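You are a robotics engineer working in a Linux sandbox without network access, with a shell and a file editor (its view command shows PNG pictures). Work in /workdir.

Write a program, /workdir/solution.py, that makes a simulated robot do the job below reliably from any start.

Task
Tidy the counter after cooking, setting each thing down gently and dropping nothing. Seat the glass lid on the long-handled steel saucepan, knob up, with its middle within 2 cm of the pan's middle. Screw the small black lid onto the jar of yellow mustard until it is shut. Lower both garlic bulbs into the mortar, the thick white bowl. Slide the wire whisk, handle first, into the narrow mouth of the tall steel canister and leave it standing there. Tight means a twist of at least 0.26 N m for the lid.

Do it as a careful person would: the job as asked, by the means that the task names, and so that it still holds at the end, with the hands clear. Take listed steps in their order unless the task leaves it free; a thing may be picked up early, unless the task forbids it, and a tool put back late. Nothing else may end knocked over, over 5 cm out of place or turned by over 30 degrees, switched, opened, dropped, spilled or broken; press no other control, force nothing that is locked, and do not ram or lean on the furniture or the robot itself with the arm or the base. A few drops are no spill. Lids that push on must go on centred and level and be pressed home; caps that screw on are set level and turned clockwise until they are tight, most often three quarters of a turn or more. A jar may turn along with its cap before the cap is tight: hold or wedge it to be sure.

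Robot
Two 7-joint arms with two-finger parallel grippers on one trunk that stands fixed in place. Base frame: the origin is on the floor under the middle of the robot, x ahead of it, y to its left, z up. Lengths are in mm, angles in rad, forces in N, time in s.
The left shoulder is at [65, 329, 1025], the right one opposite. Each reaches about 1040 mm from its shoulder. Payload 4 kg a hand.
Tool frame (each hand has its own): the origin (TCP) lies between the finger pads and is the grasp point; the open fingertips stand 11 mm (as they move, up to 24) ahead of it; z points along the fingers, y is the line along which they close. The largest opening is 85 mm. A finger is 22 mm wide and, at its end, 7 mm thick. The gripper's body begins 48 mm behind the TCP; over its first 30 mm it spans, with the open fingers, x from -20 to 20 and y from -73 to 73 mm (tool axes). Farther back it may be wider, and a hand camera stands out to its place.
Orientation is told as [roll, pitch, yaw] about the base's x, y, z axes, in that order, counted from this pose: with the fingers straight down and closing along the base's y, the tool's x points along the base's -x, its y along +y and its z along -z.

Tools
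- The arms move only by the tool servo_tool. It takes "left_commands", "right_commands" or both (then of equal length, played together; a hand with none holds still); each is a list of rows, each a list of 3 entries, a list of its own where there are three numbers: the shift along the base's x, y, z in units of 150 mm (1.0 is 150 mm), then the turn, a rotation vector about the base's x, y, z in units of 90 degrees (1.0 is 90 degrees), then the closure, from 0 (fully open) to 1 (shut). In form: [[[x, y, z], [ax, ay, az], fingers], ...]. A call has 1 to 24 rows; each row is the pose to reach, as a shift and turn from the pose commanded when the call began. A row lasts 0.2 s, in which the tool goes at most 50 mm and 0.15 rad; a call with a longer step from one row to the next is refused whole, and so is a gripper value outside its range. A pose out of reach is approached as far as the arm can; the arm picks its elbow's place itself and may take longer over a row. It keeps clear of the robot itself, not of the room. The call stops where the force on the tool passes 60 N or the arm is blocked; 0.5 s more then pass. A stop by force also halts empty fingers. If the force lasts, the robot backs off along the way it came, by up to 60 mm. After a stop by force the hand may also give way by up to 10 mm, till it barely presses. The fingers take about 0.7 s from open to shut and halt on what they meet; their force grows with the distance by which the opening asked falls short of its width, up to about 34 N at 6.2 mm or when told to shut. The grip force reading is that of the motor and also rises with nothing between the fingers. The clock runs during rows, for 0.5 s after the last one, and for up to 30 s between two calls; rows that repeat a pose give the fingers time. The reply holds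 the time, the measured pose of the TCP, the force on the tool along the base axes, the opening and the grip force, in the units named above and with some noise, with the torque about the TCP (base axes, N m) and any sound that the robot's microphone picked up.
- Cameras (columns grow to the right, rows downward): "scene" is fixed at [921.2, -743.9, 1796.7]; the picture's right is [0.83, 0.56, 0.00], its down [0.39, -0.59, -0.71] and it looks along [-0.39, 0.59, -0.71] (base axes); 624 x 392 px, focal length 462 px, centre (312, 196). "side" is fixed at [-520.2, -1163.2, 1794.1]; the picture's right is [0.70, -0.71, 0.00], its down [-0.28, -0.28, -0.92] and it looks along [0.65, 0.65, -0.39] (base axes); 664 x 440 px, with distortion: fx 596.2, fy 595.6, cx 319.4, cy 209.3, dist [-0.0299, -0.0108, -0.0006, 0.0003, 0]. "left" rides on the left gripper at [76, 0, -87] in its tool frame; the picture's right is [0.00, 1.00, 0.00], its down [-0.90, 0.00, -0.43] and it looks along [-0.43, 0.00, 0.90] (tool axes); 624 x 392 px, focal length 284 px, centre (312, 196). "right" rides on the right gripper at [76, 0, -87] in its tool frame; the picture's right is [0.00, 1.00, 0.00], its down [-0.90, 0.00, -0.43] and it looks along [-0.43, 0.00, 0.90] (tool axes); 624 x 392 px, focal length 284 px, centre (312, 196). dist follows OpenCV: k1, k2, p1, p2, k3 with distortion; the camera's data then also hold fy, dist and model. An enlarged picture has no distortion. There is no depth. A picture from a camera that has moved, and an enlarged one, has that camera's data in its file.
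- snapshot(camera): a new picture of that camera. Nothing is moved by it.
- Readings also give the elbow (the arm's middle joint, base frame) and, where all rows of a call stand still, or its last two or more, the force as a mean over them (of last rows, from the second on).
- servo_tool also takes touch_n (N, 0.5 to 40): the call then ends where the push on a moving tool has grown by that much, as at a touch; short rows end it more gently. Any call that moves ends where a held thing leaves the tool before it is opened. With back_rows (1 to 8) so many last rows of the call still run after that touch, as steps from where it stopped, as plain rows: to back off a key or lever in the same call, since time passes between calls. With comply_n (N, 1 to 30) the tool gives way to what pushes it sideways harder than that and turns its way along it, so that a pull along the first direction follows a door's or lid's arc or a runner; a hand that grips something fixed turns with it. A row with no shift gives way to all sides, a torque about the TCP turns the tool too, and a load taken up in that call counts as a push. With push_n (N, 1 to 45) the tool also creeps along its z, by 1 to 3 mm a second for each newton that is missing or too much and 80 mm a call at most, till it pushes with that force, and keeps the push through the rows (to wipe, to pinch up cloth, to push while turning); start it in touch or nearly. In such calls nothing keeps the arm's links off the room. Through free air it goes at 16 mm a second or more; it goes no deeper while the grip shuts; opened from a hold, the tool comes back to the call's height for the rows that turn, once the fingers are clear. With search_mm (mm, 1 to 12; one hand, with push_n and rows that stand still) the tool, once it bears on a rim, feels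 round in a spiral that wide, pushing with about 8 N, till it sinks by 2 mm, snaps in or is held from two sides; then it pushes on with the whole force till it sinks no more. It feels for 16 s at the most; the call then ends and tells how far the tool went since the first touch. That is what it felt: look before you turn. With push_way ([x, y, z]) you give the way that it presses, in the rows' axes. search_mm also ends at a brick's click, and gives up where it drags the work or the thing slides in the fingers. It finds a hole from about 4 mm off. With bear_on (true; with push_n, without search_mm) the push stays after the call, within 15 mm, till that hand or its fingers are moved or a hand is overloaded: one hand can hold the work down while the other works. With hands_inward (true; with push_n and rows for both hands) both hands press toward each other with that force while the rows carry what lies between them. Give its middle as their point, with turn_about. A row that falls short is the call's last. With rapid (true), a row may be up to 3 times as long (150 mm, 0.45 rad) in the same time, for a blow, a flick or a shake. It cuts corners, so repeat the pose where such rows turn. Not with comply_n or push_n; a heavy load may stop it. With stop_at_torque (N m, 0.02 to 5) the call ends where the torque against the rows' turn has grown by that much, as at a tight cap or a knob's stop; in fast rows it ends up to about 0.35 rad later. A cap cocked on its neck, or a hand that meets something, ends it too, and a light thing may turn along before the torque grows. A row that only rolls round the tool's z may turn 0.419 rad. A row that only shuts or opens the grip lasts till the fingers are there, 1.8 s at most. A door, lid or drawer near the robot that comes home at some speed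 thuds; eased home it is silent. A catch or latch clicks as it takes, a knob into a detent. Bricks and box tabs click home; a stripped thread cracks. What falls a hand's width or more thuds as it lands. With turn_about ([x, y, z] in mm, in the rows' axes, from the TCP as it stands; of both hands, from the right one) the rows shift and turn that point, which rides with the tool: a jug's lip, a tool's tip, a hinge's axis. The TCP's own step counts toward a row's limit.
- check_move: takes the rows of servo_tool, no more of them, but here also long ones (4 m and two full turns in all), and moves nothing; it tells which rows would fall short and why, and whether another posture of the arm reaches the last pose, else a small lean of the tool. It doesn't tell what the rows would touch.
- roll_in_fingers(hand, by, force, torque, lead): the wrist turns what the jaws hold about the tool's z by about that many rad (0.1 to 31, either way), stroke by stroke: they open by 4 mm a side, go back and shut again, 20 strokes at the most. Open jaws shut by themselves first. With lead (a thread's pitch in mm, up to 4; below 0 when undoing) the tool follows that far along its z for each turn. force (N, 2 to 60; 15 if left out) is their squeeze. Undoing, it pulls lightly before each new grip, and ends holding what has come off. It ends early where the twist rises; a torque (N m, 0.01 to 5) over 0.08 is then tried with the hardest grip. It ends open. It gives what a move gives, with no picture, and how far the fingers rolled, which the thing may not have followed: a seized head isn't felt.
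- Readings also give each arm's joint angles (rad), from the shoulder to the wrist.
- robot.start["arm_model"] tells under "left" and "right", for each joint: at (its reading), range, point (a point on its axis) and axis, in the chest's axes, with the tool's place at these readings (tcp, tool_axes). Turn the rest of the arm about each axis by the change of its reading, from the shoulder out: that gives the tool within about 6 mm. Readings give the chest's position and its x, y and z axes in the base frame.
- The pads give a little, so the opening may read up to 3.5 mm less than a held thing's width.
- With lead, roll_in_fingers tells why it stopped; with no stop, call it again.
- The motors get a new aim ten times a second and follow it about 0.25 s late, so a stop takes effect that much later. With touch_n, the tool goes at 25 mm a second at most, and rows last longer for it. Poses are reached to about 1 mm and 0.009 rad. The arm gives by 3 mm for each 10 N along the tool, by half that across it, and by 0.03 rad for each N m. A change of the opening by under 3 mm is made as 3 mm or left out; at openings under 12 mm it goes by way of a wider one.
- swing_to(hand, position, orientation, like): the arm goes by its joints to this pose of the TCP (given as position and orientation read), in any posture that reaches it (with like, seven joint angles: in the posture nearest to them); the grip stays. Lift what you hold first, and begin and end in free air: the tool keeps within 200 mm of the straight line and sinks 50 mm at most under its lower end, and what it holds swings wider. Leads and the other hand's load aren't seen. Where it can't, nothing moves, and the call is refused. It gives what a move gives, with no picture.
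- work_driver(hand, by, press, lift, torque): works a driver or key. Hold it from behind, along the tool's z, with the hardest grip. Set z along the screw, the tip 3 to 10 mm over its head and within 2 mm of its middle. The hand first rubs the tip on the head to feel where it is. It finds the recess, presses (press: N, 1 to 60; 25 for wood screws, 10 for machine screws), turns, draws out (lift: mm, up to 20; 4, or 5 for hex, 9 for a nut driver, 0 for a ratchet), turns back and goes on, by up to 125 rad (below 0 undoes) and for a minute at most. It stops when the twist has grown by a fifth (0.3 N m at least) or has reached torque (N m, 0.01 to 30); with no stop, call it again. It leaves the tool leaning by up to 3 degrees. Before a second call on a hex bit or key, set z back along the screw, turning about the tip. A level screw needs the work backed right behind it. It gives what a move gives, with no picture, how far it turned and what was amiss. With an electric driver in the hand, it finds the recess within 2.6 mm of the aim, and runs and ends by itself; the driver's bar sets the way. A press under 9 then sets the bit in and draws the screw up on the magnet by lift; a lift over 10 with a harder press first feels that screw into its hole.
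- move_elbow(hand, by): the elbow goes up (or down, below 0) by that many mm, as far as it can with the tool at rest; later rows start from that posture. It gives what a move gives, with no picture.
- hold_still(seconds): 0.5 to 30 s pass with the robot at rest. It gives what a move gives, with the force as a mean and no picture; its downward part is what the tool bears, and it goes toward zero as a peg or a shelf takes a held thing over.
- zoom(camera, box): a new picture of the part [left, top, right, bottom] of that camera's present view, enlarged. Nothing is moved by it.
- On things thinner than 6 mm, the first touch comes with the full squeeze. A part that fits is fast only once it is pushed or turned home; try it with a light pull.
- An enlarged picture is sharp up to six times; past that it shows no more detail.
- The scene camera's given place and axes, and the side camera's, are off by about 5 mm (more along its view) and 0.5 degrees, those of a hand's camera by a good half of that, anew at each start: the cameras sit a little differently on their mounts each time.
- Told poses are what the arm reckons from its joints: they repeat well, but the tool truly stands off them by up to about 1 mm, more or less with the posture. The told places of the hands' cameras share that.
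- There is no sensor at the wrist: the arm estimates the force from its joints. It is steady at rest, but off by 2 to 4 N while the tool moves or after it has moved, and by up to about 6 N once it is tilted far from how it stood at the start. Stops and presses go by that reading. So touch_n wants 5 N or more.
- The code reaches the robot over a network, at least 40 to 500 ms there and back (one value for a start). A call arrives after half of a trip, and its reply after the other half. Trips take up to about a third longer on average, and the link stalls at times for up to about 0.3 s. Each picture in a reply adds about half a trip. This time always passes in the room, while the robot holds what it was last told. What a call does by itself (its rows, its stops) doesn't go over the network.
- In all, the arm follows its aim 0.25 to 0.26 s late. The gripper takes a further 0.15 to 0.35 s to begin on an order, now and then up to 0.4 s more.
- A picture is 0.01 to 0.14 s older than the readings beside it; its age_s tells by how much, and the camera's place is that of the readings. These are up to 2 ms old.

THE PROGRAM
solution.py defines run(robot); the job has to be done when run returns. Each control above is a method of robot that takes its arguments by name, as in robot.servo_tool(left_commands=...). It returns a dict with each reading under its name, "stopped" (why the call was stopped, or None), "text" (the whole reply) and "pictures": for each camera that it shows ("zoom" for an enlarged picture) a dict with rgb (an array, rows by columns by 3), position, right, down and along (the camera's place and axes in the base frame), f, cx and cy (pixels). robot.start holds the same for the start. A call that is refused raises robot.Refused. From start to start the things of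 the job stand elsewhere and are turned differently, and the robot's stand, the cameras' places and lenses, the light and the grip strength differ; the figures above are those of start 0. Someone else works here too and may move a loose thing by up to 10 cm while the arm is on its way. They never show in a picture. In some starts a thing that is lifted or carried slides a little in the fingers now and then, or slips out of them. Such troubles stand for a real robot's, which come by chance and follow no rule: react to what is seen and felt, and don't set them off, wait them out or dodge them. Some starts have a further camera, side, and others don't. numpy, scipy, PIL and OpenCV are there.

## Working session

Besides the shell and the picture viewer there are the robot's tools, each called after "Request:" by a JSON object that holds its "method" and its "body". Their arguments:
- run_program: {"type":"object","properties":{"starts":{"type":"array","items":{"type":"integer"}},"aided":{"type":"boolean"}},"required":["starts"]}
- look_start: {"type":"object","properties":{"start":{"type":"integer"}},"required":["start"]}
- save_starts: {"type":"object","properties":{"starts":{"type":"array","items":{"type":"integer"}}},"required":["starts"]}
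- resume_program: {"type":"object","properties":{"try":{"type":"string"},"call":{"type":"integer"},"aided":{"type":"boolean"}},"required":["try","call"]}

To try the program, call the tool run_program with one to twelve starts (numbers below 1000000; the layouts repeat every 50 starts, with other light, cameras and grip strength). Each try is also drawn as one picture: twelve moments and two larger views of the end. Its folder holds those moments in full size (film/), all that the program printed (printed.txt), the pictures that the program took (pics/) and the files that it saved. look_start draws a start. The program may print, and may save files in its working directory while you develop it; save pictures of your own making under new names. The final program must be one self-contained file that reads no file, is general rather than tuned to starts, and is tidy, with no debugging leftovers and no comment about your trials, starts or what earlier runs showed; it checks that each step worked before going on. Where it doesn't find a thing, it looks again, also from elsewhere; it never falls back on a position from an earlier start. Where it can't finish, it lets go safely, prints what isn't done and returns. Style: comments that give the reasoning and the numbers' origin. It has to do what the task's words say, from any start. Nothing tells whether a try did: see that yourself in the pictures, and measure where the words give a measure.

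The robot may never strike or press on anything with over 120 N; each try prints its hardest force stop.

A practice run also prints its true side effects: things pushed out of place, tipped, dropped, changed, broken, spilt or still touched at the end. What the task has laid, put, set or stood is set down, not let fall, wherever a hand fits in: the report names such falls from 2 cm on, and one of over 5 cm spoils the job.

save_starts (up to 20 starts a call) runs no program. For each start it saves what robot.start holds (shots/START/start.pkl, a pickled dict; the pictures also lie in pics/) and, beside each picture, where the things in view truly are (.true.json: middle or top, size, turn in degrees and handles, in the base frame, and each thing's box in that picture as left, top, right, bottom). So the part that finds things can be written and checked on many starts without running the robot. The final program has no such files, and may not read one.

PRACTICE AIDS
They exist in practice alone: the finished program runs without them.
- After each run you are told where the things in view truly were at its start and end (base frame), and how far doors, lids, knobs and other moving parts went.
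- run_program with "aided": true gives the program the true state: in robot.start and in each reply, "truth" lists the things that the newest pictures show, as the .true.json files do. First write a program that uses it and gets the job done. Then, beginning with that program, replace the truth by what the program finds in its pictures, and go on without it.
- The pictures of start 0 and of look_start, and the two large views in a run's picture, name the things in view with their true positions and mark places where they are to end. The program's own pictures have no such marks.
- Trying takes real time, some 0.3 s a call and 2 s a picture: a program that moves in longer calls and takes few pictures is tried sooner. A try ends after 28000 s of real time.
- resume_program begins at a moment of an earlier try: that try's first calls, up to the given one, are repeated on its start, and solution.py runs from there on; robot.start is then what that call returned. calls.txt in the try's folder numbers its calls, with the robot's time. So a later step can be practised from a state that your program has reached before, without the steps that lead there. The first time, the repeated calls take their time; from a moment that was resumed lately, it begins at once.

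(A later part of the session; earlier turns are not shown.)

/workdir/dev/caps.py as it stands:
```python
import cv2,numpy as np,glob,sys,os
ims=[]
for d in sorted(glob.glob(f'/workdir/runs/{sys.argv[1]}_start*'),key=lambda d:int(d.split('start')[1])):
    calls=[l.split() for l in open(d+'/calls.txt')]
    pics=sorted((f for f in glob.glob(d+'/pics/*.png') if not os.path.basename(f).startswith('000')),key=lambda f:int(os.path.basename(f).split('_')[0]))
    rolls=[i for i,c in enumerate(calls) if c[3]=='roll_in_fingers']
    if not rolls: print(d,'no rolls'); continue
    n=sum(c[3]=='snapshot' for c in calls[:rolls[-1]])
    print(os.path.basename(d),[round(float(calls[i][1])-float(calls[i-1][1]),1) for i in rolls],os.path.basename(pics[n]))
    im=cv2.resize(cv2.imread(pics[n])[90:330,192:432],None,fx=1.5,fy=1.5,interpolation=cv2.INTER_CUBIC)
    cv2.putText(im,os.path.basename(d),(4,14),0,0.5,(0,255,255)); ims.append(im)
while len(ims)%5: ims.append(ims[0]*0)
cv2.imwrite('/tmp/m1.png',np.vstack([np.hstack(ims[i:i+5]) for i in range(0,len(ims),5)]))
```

Request:
{"method": "run_program", "body": {"starts": [30,31,32,33,34,35,36,37,38,39], "aided": false}}

```text
start 30: the program ran to its end; ended at 512 s after 231 calls; force stops 0; side effects: none; picture: runs/029_start30/film.png
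truly, at the start (base frame, mm): saucepan lid middle [590.0, 360.0, 944.0], turned -90.0 degrees; saucepan middle [770.0, 353.0, 964.0], turned 90.0 degrees; mustard jar middle [650.0, 190.0, 958.0], turned -90.0 degrees; garlic bulb middle [533.0, 71.0, 937.0], turned -165.0 degrees; mortar middle [836.0, 81.0, 960.0], turned 84.0 degrees; garlic bulb middle [605.0, 47.0, 937.0], turned -104.0 degrees; whisk middle [698.0, -73.0, 932.0], turned 101.0 degrees; steel canister middle [653.0, -256.0, 1005.0], turned -68.0 degrees; lid middle [550.0, 160.0, 921.0], turned -90.0 degrees; sponge middle [650.0, -470.0, 931.0]; toaster browning dial middle [722.0, -290.0, 953.0], turned to 100.0 degrees (shut 0.0, open 250.0)
truly, at the end (base frame, mm): saucepan lid middle [770.0, 271.0, 1030.0], turned -98.0 degrees; saucepan middle [770.0, 354.0, 964.0], turned 90.0 degrees; mustard jar middle [651.0, 191.0, 958.0], turned -87.0 degrees; garlic bulb middle [821.0, 86.0, 967.0], turned -154.0 degrees; mortar middle [836.0, 81.0, 960.0], turned 84.0 degrees; garlic bulb middle [867.0, 70.0, 967.0], turned -94.0 degrees; whisk middle [651.0, -254.0, 1066.0], turned -147.0 degrees; steel canister middle [653.0, -256.0, 1005.0], turned -68.0 degrees; sponge middle [650.0, -470.0, 931.0]; lid middle [651.0, 191.0, 998.0], turned 83.0 degrees
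truly, parts that move: toaster browning dial turns from 0 (shut) to 250 (open) degrees: 100 at the start, 100 to 100 on the way, 100 at the end; toaster cancel button slides from 0 (shut) to 2 (open) mm: -0 at the start, -0 to -0 on the way, -0 at the end; toaster lever slides from 0 (shut) to 76 (open) mm: -0 at the start, -0 to -0 on the way, -0 at the end; top counter drawer slides from 0 (shut) to 495 (open) mm: 0 at the start, 0 to 0 on the way, 0 at the end; second counter drawer slides from 0 (shut) to 495 (open) mm: 0 at the start, 0 to 0 on the way, 0 at the end
All done.

start 31: the program ran to its end; ended at 519 s after 233 calls; force stops 0; side effects: none; picture: runs/029_start31/film.png
truly, at the start (base frame, mm): saucepan lid middle [590.0, 310.0, 944.0], turned -90.0 degrees; saucepan middle [770.0, 303.0, 964.0], turned 90.0 degrees; mustard jar middle [576.0, -33.0, 958.0], turned -18.0 degrees; garlic bulb middle [691.0, -47.0, 937.0], turned 85.0 degrees; mortar middle [810.0, 10.0, 960.0], turned -90.0 degrees; garlic bulb middle [643.0, 60.0, 937.0], turned -179.0 degrees; whisk middle [698.0, -123.0, 932.0], turned 101.0 degrees; steel canister middle [627.0, -307.0, 1005.0], turned 8.0 degrees; lid middle [550.0, 110.0, 921.0], turned -90.0 degrees; sponge middle [650.0, -520.0, 931.0]; toaster browning dial middle [722.0, -340.0, 953.0], turned to 100.0 degrees (shut 0.0, open 250.0)
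truly, at the end (base frame, mm): saucepan lid middle [770.0, 221.0, 1031.0], turned -96.0 degrees; saucepan middle [770.0, 303.0, 964.0], turned 90.0 degrees; mustard jar middle [576.0, -33.0, 958.0], turned -17.0 degrees; garlic bulb middle [840.0, 21.0, 967.0], turned 74.0 degrees; mortar middle [810.0, 10.0, 960.0], turned -90.0 degrees; garlic bulb middle [791.0, 15.0, 971.0], turned -176.0 degrees; whisk middle [627.0, -307.0, 1066.0], turned -148.0 degrees; steel canister middle [627.0, -307.0, 1005.0], turned 8.0 degrees; sponge middle [650.0, -520.0, 931.0]; toaster browning dial middle [722.0, -340.0, 953.0], turned to 100.0 degrees (shut 0.0, open 250.0)
truly, parts that move: toaster browning dial turns from 0 (shut) to 250 (open) degrees: 100 at the start, 100 to 100 on the way, 100 at the end; toaster cancel button slides from 0 (shut) to 2 (open) mm: -0 at the start, -0 to -0 on the way, -0 at the end; toaster lever slides from 0 (shut) to 76 (open) mm: -0 at the start, -0 to -0 on the way, -0 at the end; top counter drawer slides from 0 (shut) to 495 (open) mm: 0 at the start, 0 to 0 on the way, 0 at the end; second counter drawer slides from 0 (shut) to 495 (open) mm: 0 at the start, 0 to 0 on the way, 0 at the end
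All done.

start 32: the program ran to its end; ended at 471 s after 227 calls; force stops 0; side effects: none; picture: runs/029_start32/film.png
truly, at the start (base frame, mm): saucepan lid middle [640.0, 360.0, 944.0], turned -90.0 degrees; saucepan middle [820.0, 353.0, 964.0], turned 90.0 degrees; mustard jar middle [700.0, 190.0, 958.0], turned -90.0 degrees; garlic bulb middle [585.0, 50.0, 937.0], turned -29.0 degrees; mortar middle [845.0, 74.0, 960.0], turned -103.0 degrees; garlic bulb middle [698.0, 50.0, 937.0], turned -90.0 degrees; whisk middle [748.0, -73.0, 932.0], turned 101.0 degrees; steel canister middle [727.0, -161.0, 1005.0], turned -167.0 degrees; lid middle [600.0, 160.0, 921.0], turned -90.0 degrees; sponge middle [700.0, -470.0, 931.0]; toaster browning dial middle [772.0, -290.0, 953.0], turned to 100.0 degrees (shut 0.0, open 250.0)
truly, at the end (base frame, mm): saucepan lid middle [819.0, 271.0, 1031.0], turned -97.0 degrees; saucepan middle [820.0, 353.0, 964.0], turned 90.0 degrees; mustard jar middle [700.0, 190.0, 958.0], turned -90.0 degrees; garlic bulb middle [827.0, 85.0, 967.0], turned -12.0 degrees; mortar middle [845.0, 74.0, 960.0], turned -103.0 degrees; garlic bulb middle [872.0, 64.0, 967.0], turned -87.0 degrees; whisk middle [727.0, -152.0, 1066.0], turned -152.0 degrees; steel canister middle [727.0, -161.0, 1005.0], turned -167.0 degrees; sponge middle [700.0, -470.0, 931.0]
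truly, parts that move: toaster browning dial turns from 0 (shut) to 250 (open) degrees: 100 at the start, 100 to 100 on the way, 100 at the end; toaster cancel button slides from 0 (shut) to 2 (open) mm: -0 at the start, -0 to -0 on the way, -0 at the end; toaster lever slides from 0 (shut) to 76 (open) mm: -0 at the start, -0 to -0 on the way, -0 at the end; top counter drawer slides from 0 (shut) to 495 (open) mm: 0 at the start, 0 to 0 on the way, 0 at the end; second counter drawer slides from 0 (shut) to 495 (open) mm: 0 at the start, 0 to 0 on the way, 0 at the end
All done.

start 33: the program ran to its end; ended at 543 s after 253 calls; force stops 0; side effects: none; picture: runs/029_start33/film.png
truly, at the start (base frame, mm): saucepan lid middle [540.0, 310.0, 944.0], turned -90.0 degrees; saucepan middle [720.0, 303.0, 964.0], turned 90.0 degrees; mustard jar middle [590.0, -30.0, 958.0], turned 41.0 degrees; garlic bulb middle [504.0, -31.0, 937.0], turned 151.0 degrees; mortar middle [809.0, 35.0, 960.0], turned -103.0 degrees; garlic bulb middle [682.0, 79.0, 937.0], turned 77.0 degrees; whisk middle [648.0, -123.0, 932.0], turned 101.0 degrees; steel canister middle [491.0, -213.0, 1005.0], turned -140.0 degrees; lid middle [500.0, 110.0, 921.0], turned -90.0 degrees; toaster browning dial middle [672.0, -340.0, 953.0], turned to 100.0 degrees (shut 0.0, open 250.0); sponge middle [600.0, -520.0, 931.0]; toaster cancel button middle [675.0, -280.0, 953.0], slid to -0.0 (shut 0.0, open 2.0); toaster lever middle [781.0, -310.0, 1041.0], slid to -0.0 (shut 0.0, open 76.0)
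truly, at the end (base frame, mm): saucepan lid middle [720.0, 220.0, 1030.0], turned -98.0 degrees; saucepan middle [720.0, 303.0, 964.0], turned 90.0 degrees; mustard jar middle [591.0, -30.0, 958.0], turned 42.0 degrees; garlic bulb middle [839.0, 24.0, 967.0], turned 174.0 degrees; mortar middle [809.0, 35.0, 960.0], turned -103.0 degrees; garlic bulb middle [798.0, 42.0, 967.0], turned 33.0 degrees; whisk middle [490.0, -220.0, 1066.0], turned -129.0 degrees; steel canister middle [491.0, -213.0, 1005.0], turned -140.0 degrees; sponge middle [600.0, -520.0, 931.0]; toaster browning dial middle [672.0, -340.0, 953.0], turned to 100.0 degrees (shut 0.0, open 250.0); toaster cancel button middle [675.0, -280.0, 953.0], slid to -0.0 (shut 0.0, open 2.0); toaster lever middle [781.0, -310.0, 1041.0], slid to -0.0 (shut 0.0, open 76.0)
truly, parts that move: toaster browning dial turns from 0 (shut) to 250 (open) degrees: 100 at the start, 100 to 100 on the way, 100 at the end; toaster cancel button slides from 0 (shut) to 2 (open) mm: -0 at the start, -0 to -0 on the way, -0 at the end; toaster lever slides from 0 (shut) to 76 (open) mm: -0 at the start, -0 to -0 on the way, -0 at the end; top counter drawer slides from 0 (shut) to 495 (open) mm: 0 at the start, 0 to 0 on the way, 0 at the end; second counter drawer slides from 0 (shut) to 495 (open) mm: 0 at the start, 0 to 0 on the way, 0 at the end
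All done.

start 34: the program ran to its end; ended at 455 s after 228 calls; force stops 0; side effects: none; picture: runs/029_start34/film.png
truly, at the start (base frame, mm): saucepan lid middle [590.0, 360.0, 944.0], turned -90.0 degrees; saucepan middle [770.0, 353.0, 964.0], turned 90.0 degrees; mustard jar middle [650.0, 190.0, 958.0], turned -90.0 degrees; garlic bulb middle [642.0, -13.0, 937.0], turned -178.0 degrees; mortar middle [874.0, 67.0, 960.0], turned -153.0 degrees; garlic bulb middle [688.0, 69.0, 937.0], turned 115.0 degrees; whisk middle [698.0, -73.0, 932.0], turned 101.0 degrees; steel canister middle [663.0, -364.0, 1005.0], turned 64.0 degrees; lid middle [550.0, 160.0, 921.0], turned -90.0 degrees; sponge middle [650.0, -470.0, 931.0]; toaster browning dial middle [722.0, -290.0, 953.0], turned to 100.0 degrees (shut 0.0, open 250.0); toaster cancel button middle [725.0, -230.0, 953.0], slid to -0.0 (shut 0.0, open 2.0)
truly, at the end (base frame, mm): saucepan lid middle [770.0, 270.0, 1030.0], turned -102.0 degrees; saucepan middle [770.0, 353.0, 964.0], turned 90.0 degrees; mustard jar middle [650.0, 190.0, 958.0], turned -89.0 degrees; garlic bulb middle [902.0, 53.0, 967.0], turned -128.0 degrees; mortar middle [874.0, 67.0, 960.0], turned -153.0 degrees; garlic bulb middle [859.0, 76.0, 971.0], turned 130.0 degrees; whisk middle [665.0, -371.0, 1066.0], turned -157.0 degrees; steel canister middle [663.0, -364.0, 1005.0], turned 64.0 degrees; sponge middle [650.0, -470.0, 931.0]; lid middle [650.0, 190.0, 998.0], turned 88.0 degrees
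truly, parts that move: toaster browning dial turns from 0 (shut) to 250 (open) degrees: 100 at the start, 100 to 100 on the way, 100 at the end; toaster cancel button slides from 0 (shut) to 2 (open) mm: -0 at the start, -0 to -0 on the way, -0 at the end; toaster lever slides from 0 (shut) to 76 (open) mm: -0 at the start, -0 to -0 on the way, -0 at the end; top counter drawer slides from 0 (shut) to 495 (open) mm: 0 at the start, 0 to 0 on the way, 0 at the end; second counter drawer slides from 0 (shut) to 495 (open) mm: 0 at the start, 0 to 0 on the way, 0 at the end
All done.

start 35: the program ran to its end; ended at 504 s after 230 calls; force stops 0; side effects: garlic bulb was let fall 2 cm into its place; picture: runs/029_start35/film.png
truly, at the start (base frame, mm): saucepan lid middle [640.0, 260.0, 944.0], turned -90.0 degrees; saucepan middle [820.0, 253.0, 964.0], turned 90.0 degrees; mustard jar middle [706.0, 19.0, 958.0], turned -45.0 degrees; garlic bulb middle [630.0, -95.0, 937.0], turned -35.0 degrees; mortar middle [898.0, -23.0, 960.0], turned -106.0 degrees; garlic bulb middle [746.0, -74.0, 937.0], turned 139.0 degrees; whisk middle [748.0, -173.0, 932.0], turned 101.0 degrees; steel canister middle [633.0, -463.0, 1005.0], turned -174.0 degrees; lid middle [600.0, 60.0, 921.0], turned -90.0 degrees; toaster browning dial middle [772.0, -390.0, 953.0], turned to 100.0 degrees (shut 0.0, open 250.0); sponge middle [700.0, -570.0, 931.0]
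truly, at the end (base frame, mm): saucepan lid middle [821.0, 171.0, 1031.0], turned -94.0 degrees; saucepan middle [820.0, 253.0, 964.0], turned 90.0 degrees; mustard jar middle [706.0, 21.0, 958.0], turned -43.0 degrees; garlic bulb middle [929.0, -15.0, 967.0], turned -38.0 degrees; mortar middle [898.0, -23.0, 960.0], turned -106.0 degrees; garlic bulb middle [887.0, -36.0, 971.0], turned 117.0 degrees; whisk middle [631.0, -472.0, 1066.0], turned -168.0 degrees; steel canister middle [633.0, -463.0, 1005.0], turned -174.0 degrees
truly, parts that move: toaster browning dial turns from 0 (shut) to 250 (open) degrees: 100 at the start, 100 to 100 on the way, 100 at the end; toaster cancel button slides from 0 (shut) to 2 (open) mm: -0 at the start, -0 to -0 on the way, -0 at the end; toaster lever slides from 0 (shut) to 76 (open) mm: -0 at the start, -0 to -0 on the way, -0 at the end; top counter drawer slides from 0 (shut) to 495 (open) mm: 0 at the start, 0 to 0 on the way, 0 at the end; second counter drawer slides from 0 (shut) to 495 (open) mm: 0 at the start, 0 to 0 on the way, 0 at the end
All done.

start 36: the program ran to its end; ended at 511 s after 240 calls; force stops 0; side effects: none; picture: runs/029_start36/film.png
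truly, at the start (base frame, mm): saucepan lid middle [590.0, 260.0, 944.0], turned -90.0 degrees; saucepan middle [770.0, 253.0, 964.0], turned 90.0 degrees; mustard jar middle [629.0, 67.0, 958.0], turned -178.0 degrees; garlic bulb middle [551.0, -39.0, 937.0], turned 112.0 degrees; mortar middle [792.0, -65.0, 960.0], turned -89.0 degrees; garlic bulb middle [648.0, -53.0, 937.0], turned -147.0 degrees; whisk middle [698.0, -173.0, 932.0], turned 101.0 degrees; steel canister middle [535.0, -309.0, 1005.0], turned 169.0 degrees; lid middle [550.0, 60.0, 921.0], turned -90.0 degrees; toaster cancel button middle [725.0, -330.0, 953.0], slid to -0.0 (shut 0.0, open 2.0); toaster browning dial middle [722.0, -390.0, 953.0], turned to 100.0 degrees (shut 0.0, open 250.0); sponge middle [650.0, -570.0, 931.0]
truly, at the end (base frame, mm): saucepan lid middle [768.0, 170.0, 1031.0], turned -95.0 degrees; saucepan middle [770.0, 253.0, 964.0], turned 89.0 degrees; mustard jar middle [629.0, 67.0, 958.0], turned -178.0 degrees; garlic bulb middle [770.0, -71.0, 967.0], turned 104.0 degrees; mortar middle [792.0, -65.0, 960.0], turned -89.0 degrees; garlic bulb middle [815.0, -60.0, 967.0], turned -153.0 degrees; whisk middle [535.0, -317.0, 1066.0], turned -133.0 degrees; steel canister middle [535.0, -309.0, 1005.0], turned 169.0 degrees; toaster browning dial middle [722.0, -390.0, 953.0], turned to 100.0 degrees (shut 0.0, open 250.0); sponge middle [650.0, -570.0, 931.0]
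truly, parts that move: toaster cancel button slides from 0 (shut) to 2 (open) mm: -0 at the start, -0 to -0 on the way, -0 at the end; toaster browning dial turns from 0 (shut) to 250 (open) degrees: 100 at the start, 100 to 100 on the way, 100 at the end; toaster lever slides from 0 (shut) to 76 (open) mm: -0 at the start, -0 to -0 on the way, -0 at the end; top counter drawer slides from 0 (shut) to 495 (open) mm: 0 at the start, 0 to 0 on the way, 0 at the end; second counter drawer slides from 0 (shut) to 495 (open) mm: 0 at the start, 0 to 0 on the way, 0 at the end
All done.

start 37: the program ran to its end; ended at 527 s after 232 calls; force stops 0; side effects: none; picture: runs/029_start37/film.png
truly, at the start (base frame, mm): saucepan lid middle [590.0, 360.0, 944.0], turned -90.0 degrees; saucepan middle [770.0, 353.0, 964.0], turned 90.0 degrees; mustard jar middle [627.0, 142.0, 958.0], turned 91.0 degrees; garlic bulb middle [530.0, 40.0, 937.0], turned -171.0 degrees; mortar middle [851.0, 54.0, 960.0], turned -93.0 degrees; garlic bulb middle [662.0, 59.0, 937.0], turned -131.0 degrees; whisk middle [698.0, -73.0, 932.0], turned 101.0 degrees; steel canister middle [674.0, -155.0, 1005.0], turned -94.0 degrees; lid middle [550.0, 160.0, 921.0], turned -90.0 degrees; sponge middle [650.0, -470.0, 931.0]; toaster browning dial middle [722.0, -290.0, 953.0], turned to 100.0 degrees (shut 0.0, open 250.0); toaster cancel button middle [725.0, -230.0, 953.0], slid to -0.0 (shut 0.0, open 2.0)
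truly, at the end (base frame, mm): saucepan lid middle [771.0, 271.0, 1030.0], turned -98.0 degrees; saucepan middle [770.0, 353.0, 964.0], turned 90.0 degrees; mustard jar middle [627.0, 142.0, 958.0], turned 90.0 degrees; garlic bulb middle [822.0, 63.0, 967.0], turned -159.0 degrees; mortar middle [851.0, 54.0, 960.0], turned -93.0 degrees; garlic bulb middle [879.0, 61.0, 967.0], turned -147.0 degrees; whisk middle [674.0, -154.0, 1066.0], turned -140.0 degrees; steel canister middle [674.0, -155.0, 1005.0], turned -94.0 degrees; sponge middle [650.0, -470.0, 931.0]; lid middle [627.0, 142.0, 998.0], turned 68.0 degrees
truly, parts that move: toaster browning dial turns from 0 (shut) to 250 (open) degrees: 100 at the start, 100 to 100 on the way, 100 at the end; toaster cancel button slides from 0 (shut) to 2 (open) mm: -0 at the start, -0 to -0 on the way, -0 at the end; toaster lever slides from 0 (shut) to 76 (open) mm: -0 at the start, -0 to -0 on the way, -0 at the end; top counter drawer slides from 0 (shut) to 495 (open) mm: 0 at the start, 0 to 0 on the way, 0 at the end
All done.

start 38: the program ran to its end; ended at 484 s after 235 calls; force stops 0; side effects: none; picture: runs/029_start38/film.png
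truly, at the start (base frame, mm): saucepan lid middle [590.0, 360.0, 944.0], turned -90.0 degrees; saucepan middle [770.0, 353.0, 964.0], turned 90.0 degrees; mustard jar middle [625.0, 177.0, 958.0], turned -14.0 degrees; garlic bulb middle [564.0, 13.0, 937.0], turned 81.0 degrees; mortar middle [816.0, 47.0, 960.0], turned 105.0 degrees; garlic bulb middle [590.0, 85.0, 937.0], turned -115.0 degrees; whisk middle [698.0, -73.0, 932.0], turned 101.0 degrees; steel canister middle [556.0, -325.0, 1005.0], turned 26.0 degrees; lid middle [550.0, 160.0, 921.0], turned -90.0 degrees; sponge middle [650.0, -470.0, 931.0]; toaster browning dial middle [722.0, -290.0, 953.0], turned to 100.0 degrees (shut 0.0, open 250.0); toaster cancel button middle [725.0, -230.0, 953.0], slid to -0.0 (shut 0.0, open 2.0)
truly, at the end (base frame, mm): saucepan lid middle [770.0, 269.0, 1030.0], turned -98.0 degrees; saucepan middle [770.0, 353.0, 964.0], turned 90.0 degrees; mustard jar middle [625.0, 176.0, 958.0], turned -14.0 degrees; garlic bulb middle [839.0, 61.0, 967.0], turned 66.0 degrees; mortar middle [816.0, 47.0, 960.0], turned 105.0 degrees; garlic bulb middle [791.0, 54.0, 967.0], turned -132.0 degrees; whisk middle [558.0, -323.0, 1066.0], turned -138.0 degrees; steel canister middle [556.0, -325.0, 1005.0], turned 26.0 degrees; sponge middle [650.0, -470.0, 931.0]; lid middle [625.0, 176.0, 998.0], turned 53.0 degrees
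truly, parts that move: toaster browning dial turns from 0 (shut) to 250 (open) degrees: 100 at the start, 100 to 100 on the way, 100 at the end; toaster cancel button slides from 0 (shut) to 2 (open) mm: -0 at the start, -0 to -0 on the way, -0 at the end; toaster lever slides from 0 (shut) to 76 (open) mm: -0 at the start, -0 to -0 on the way, -0 at the end; top counter drawer slides from 0 (shut) to 495 (open) mm: 0 at the start, 0 to 0 on the way, 0 at the end
All done.

start 39: the program ran to its end; ended at 501 s after 246 calls; force stops 0; side effects: none; picture: runs/029_start39/film.png
truly, at the start (base frame, mm): saucepan lid middle [590.0, 310.0, 944.0], turned -90.0 degrees; saucepan middle [770.0, 303.0, 964.0], turned 90.0 degrees; mustard jar middle [650.0, 140.0, 958.0], turned -90.0 degrees; garlic bulb middle [536.0, 7.0, 937.0], turned -104.0 degrees; mortar middle [794.0, 16.0, 960.0], turned -106.0 degrees; garlic bulb middle [650.0, -12.0, 937.0], turned -129.0 degrees; whisk middle [698.0, -123.0, 932.0], turned 101.0 degrees; steel canister middle [652.0, -314.0, 1005.0], turned -81.0 degrees; lid middle [550.0, 110.0, 921.0], turned -90.0 degrees; sponge middle [650.0, -520.0, 931.0]; toaster browning dial middle [722.0, -340.0, 953.0], turned to 100.0 degrees (shut 0.0, open 250.0)
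truly, at the end (base frame, mm): saucepan lid middle [769.0, 221.0, 1031.0], turned -93.0 degrees; saucepan middle [770.0, 303.0, 964.0], turned 90.0 degrees; mustard jar middle [650.0, 140.0, 958.0], turned -90.0 degrees; garlic bulb middle [822.0, 4.0, 967.0], turned -97.0 degrees; mortar middle [794.0, 16.0, 960.0], turned -106.0 degrees; garlic bulb middle [780.0, 25.0, 967.0], turned -117.0 degrees; whisk middle [654.0, -316.0, 1066.0], turned -152.0 degrees; steel canister middle [652.0, -314.0, 1005.0], turned -81.0 degrees; sponge middle [650.0, -520.0, 931.0]; toaster browning dial middle [722.0, -340.0, 953.0], turned to 100.0 degrees (shut 0.0, open 250.0)
truly, parts that move: toaster browning dial turns from 0 (shut) to 250 (open) degrees: 100 at the start, 100 to 100 on the way, 100 at the end; toaster cancel button slides from 0 (shut) to 2 (open) mm: -0 at the start, -0 to -0 on the way, -0 at the end; toaster lever slides from 0 (shut) to 76 (open) mm: -0 at the start, -0 to -0 on the way, -0 at the end; top counter drawer slides from 0 (shut) to 495 (open) mm: 0 at the start, 0 to 0 on the way, 0 at the end; second counter drawer slides from 0 (shut) to 495 (open) mm: 0 at the start, 0 to 0 on the way, 0 at the end
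All done.
```

```bash
cd /workdir && python3 dev/caps.py 029 && cp /tmp/m1.png /tmp/m2.png && python3 - <<'E'
import cv2,glob,numpy as np
ims=[]
for d in sorted(glob.glob('/workdir/runs/029_start*')):
    f=sorted(glob.glob(d+'/film/*.png'))[-1]; im=cv2.resize(cv2.imread(f),(624,392),interpolation=cv2.INTER_AREA); cv2.putText(im,d[-11:],(4,14),0,0.5,(0,0,255)); ims.append(im)
while len(ims)%3: ims.append(ims[0]*0)
cv2.imwrite('/tmp/m1.png',cv2.resize(np.vstack([np.hstack(ims[i:i+3]) for i in range(0,len(ims),3)]),None,fx=0.85,fy=0.85,interpolation=cv2.INTER_AREA))
E
```

```text
029_start30 [8.0, 7.7, 7.7, 15.6] 139_right.png
029_start31 [7.9, 8.0, 7.6, 15.6] 137_right.png
029_start32 [7.5, 7.6, 7.8, 14.8] 134_right.png
029_start33 [7.3, 7.6, 8.0, 15.6] 166_right.png
029_start34 [7.7, 7.5, 7.2, 15.2] 134_right.png
029_start35 [7.6, 7.7, 7.7, 15.6] 141_right.png
029_start36 [7.2, 7.6, 7.9, 15.5] 132_right.png
029_start37 [7.7, 8.0, 8.1, 15.4] 136_right.png
029_start38 [7.5, 7.5, 7.2, 15.7] 135_right.png
029_start39 [7.8, 7.8, 7.8, 15.5] 156_right.png
```

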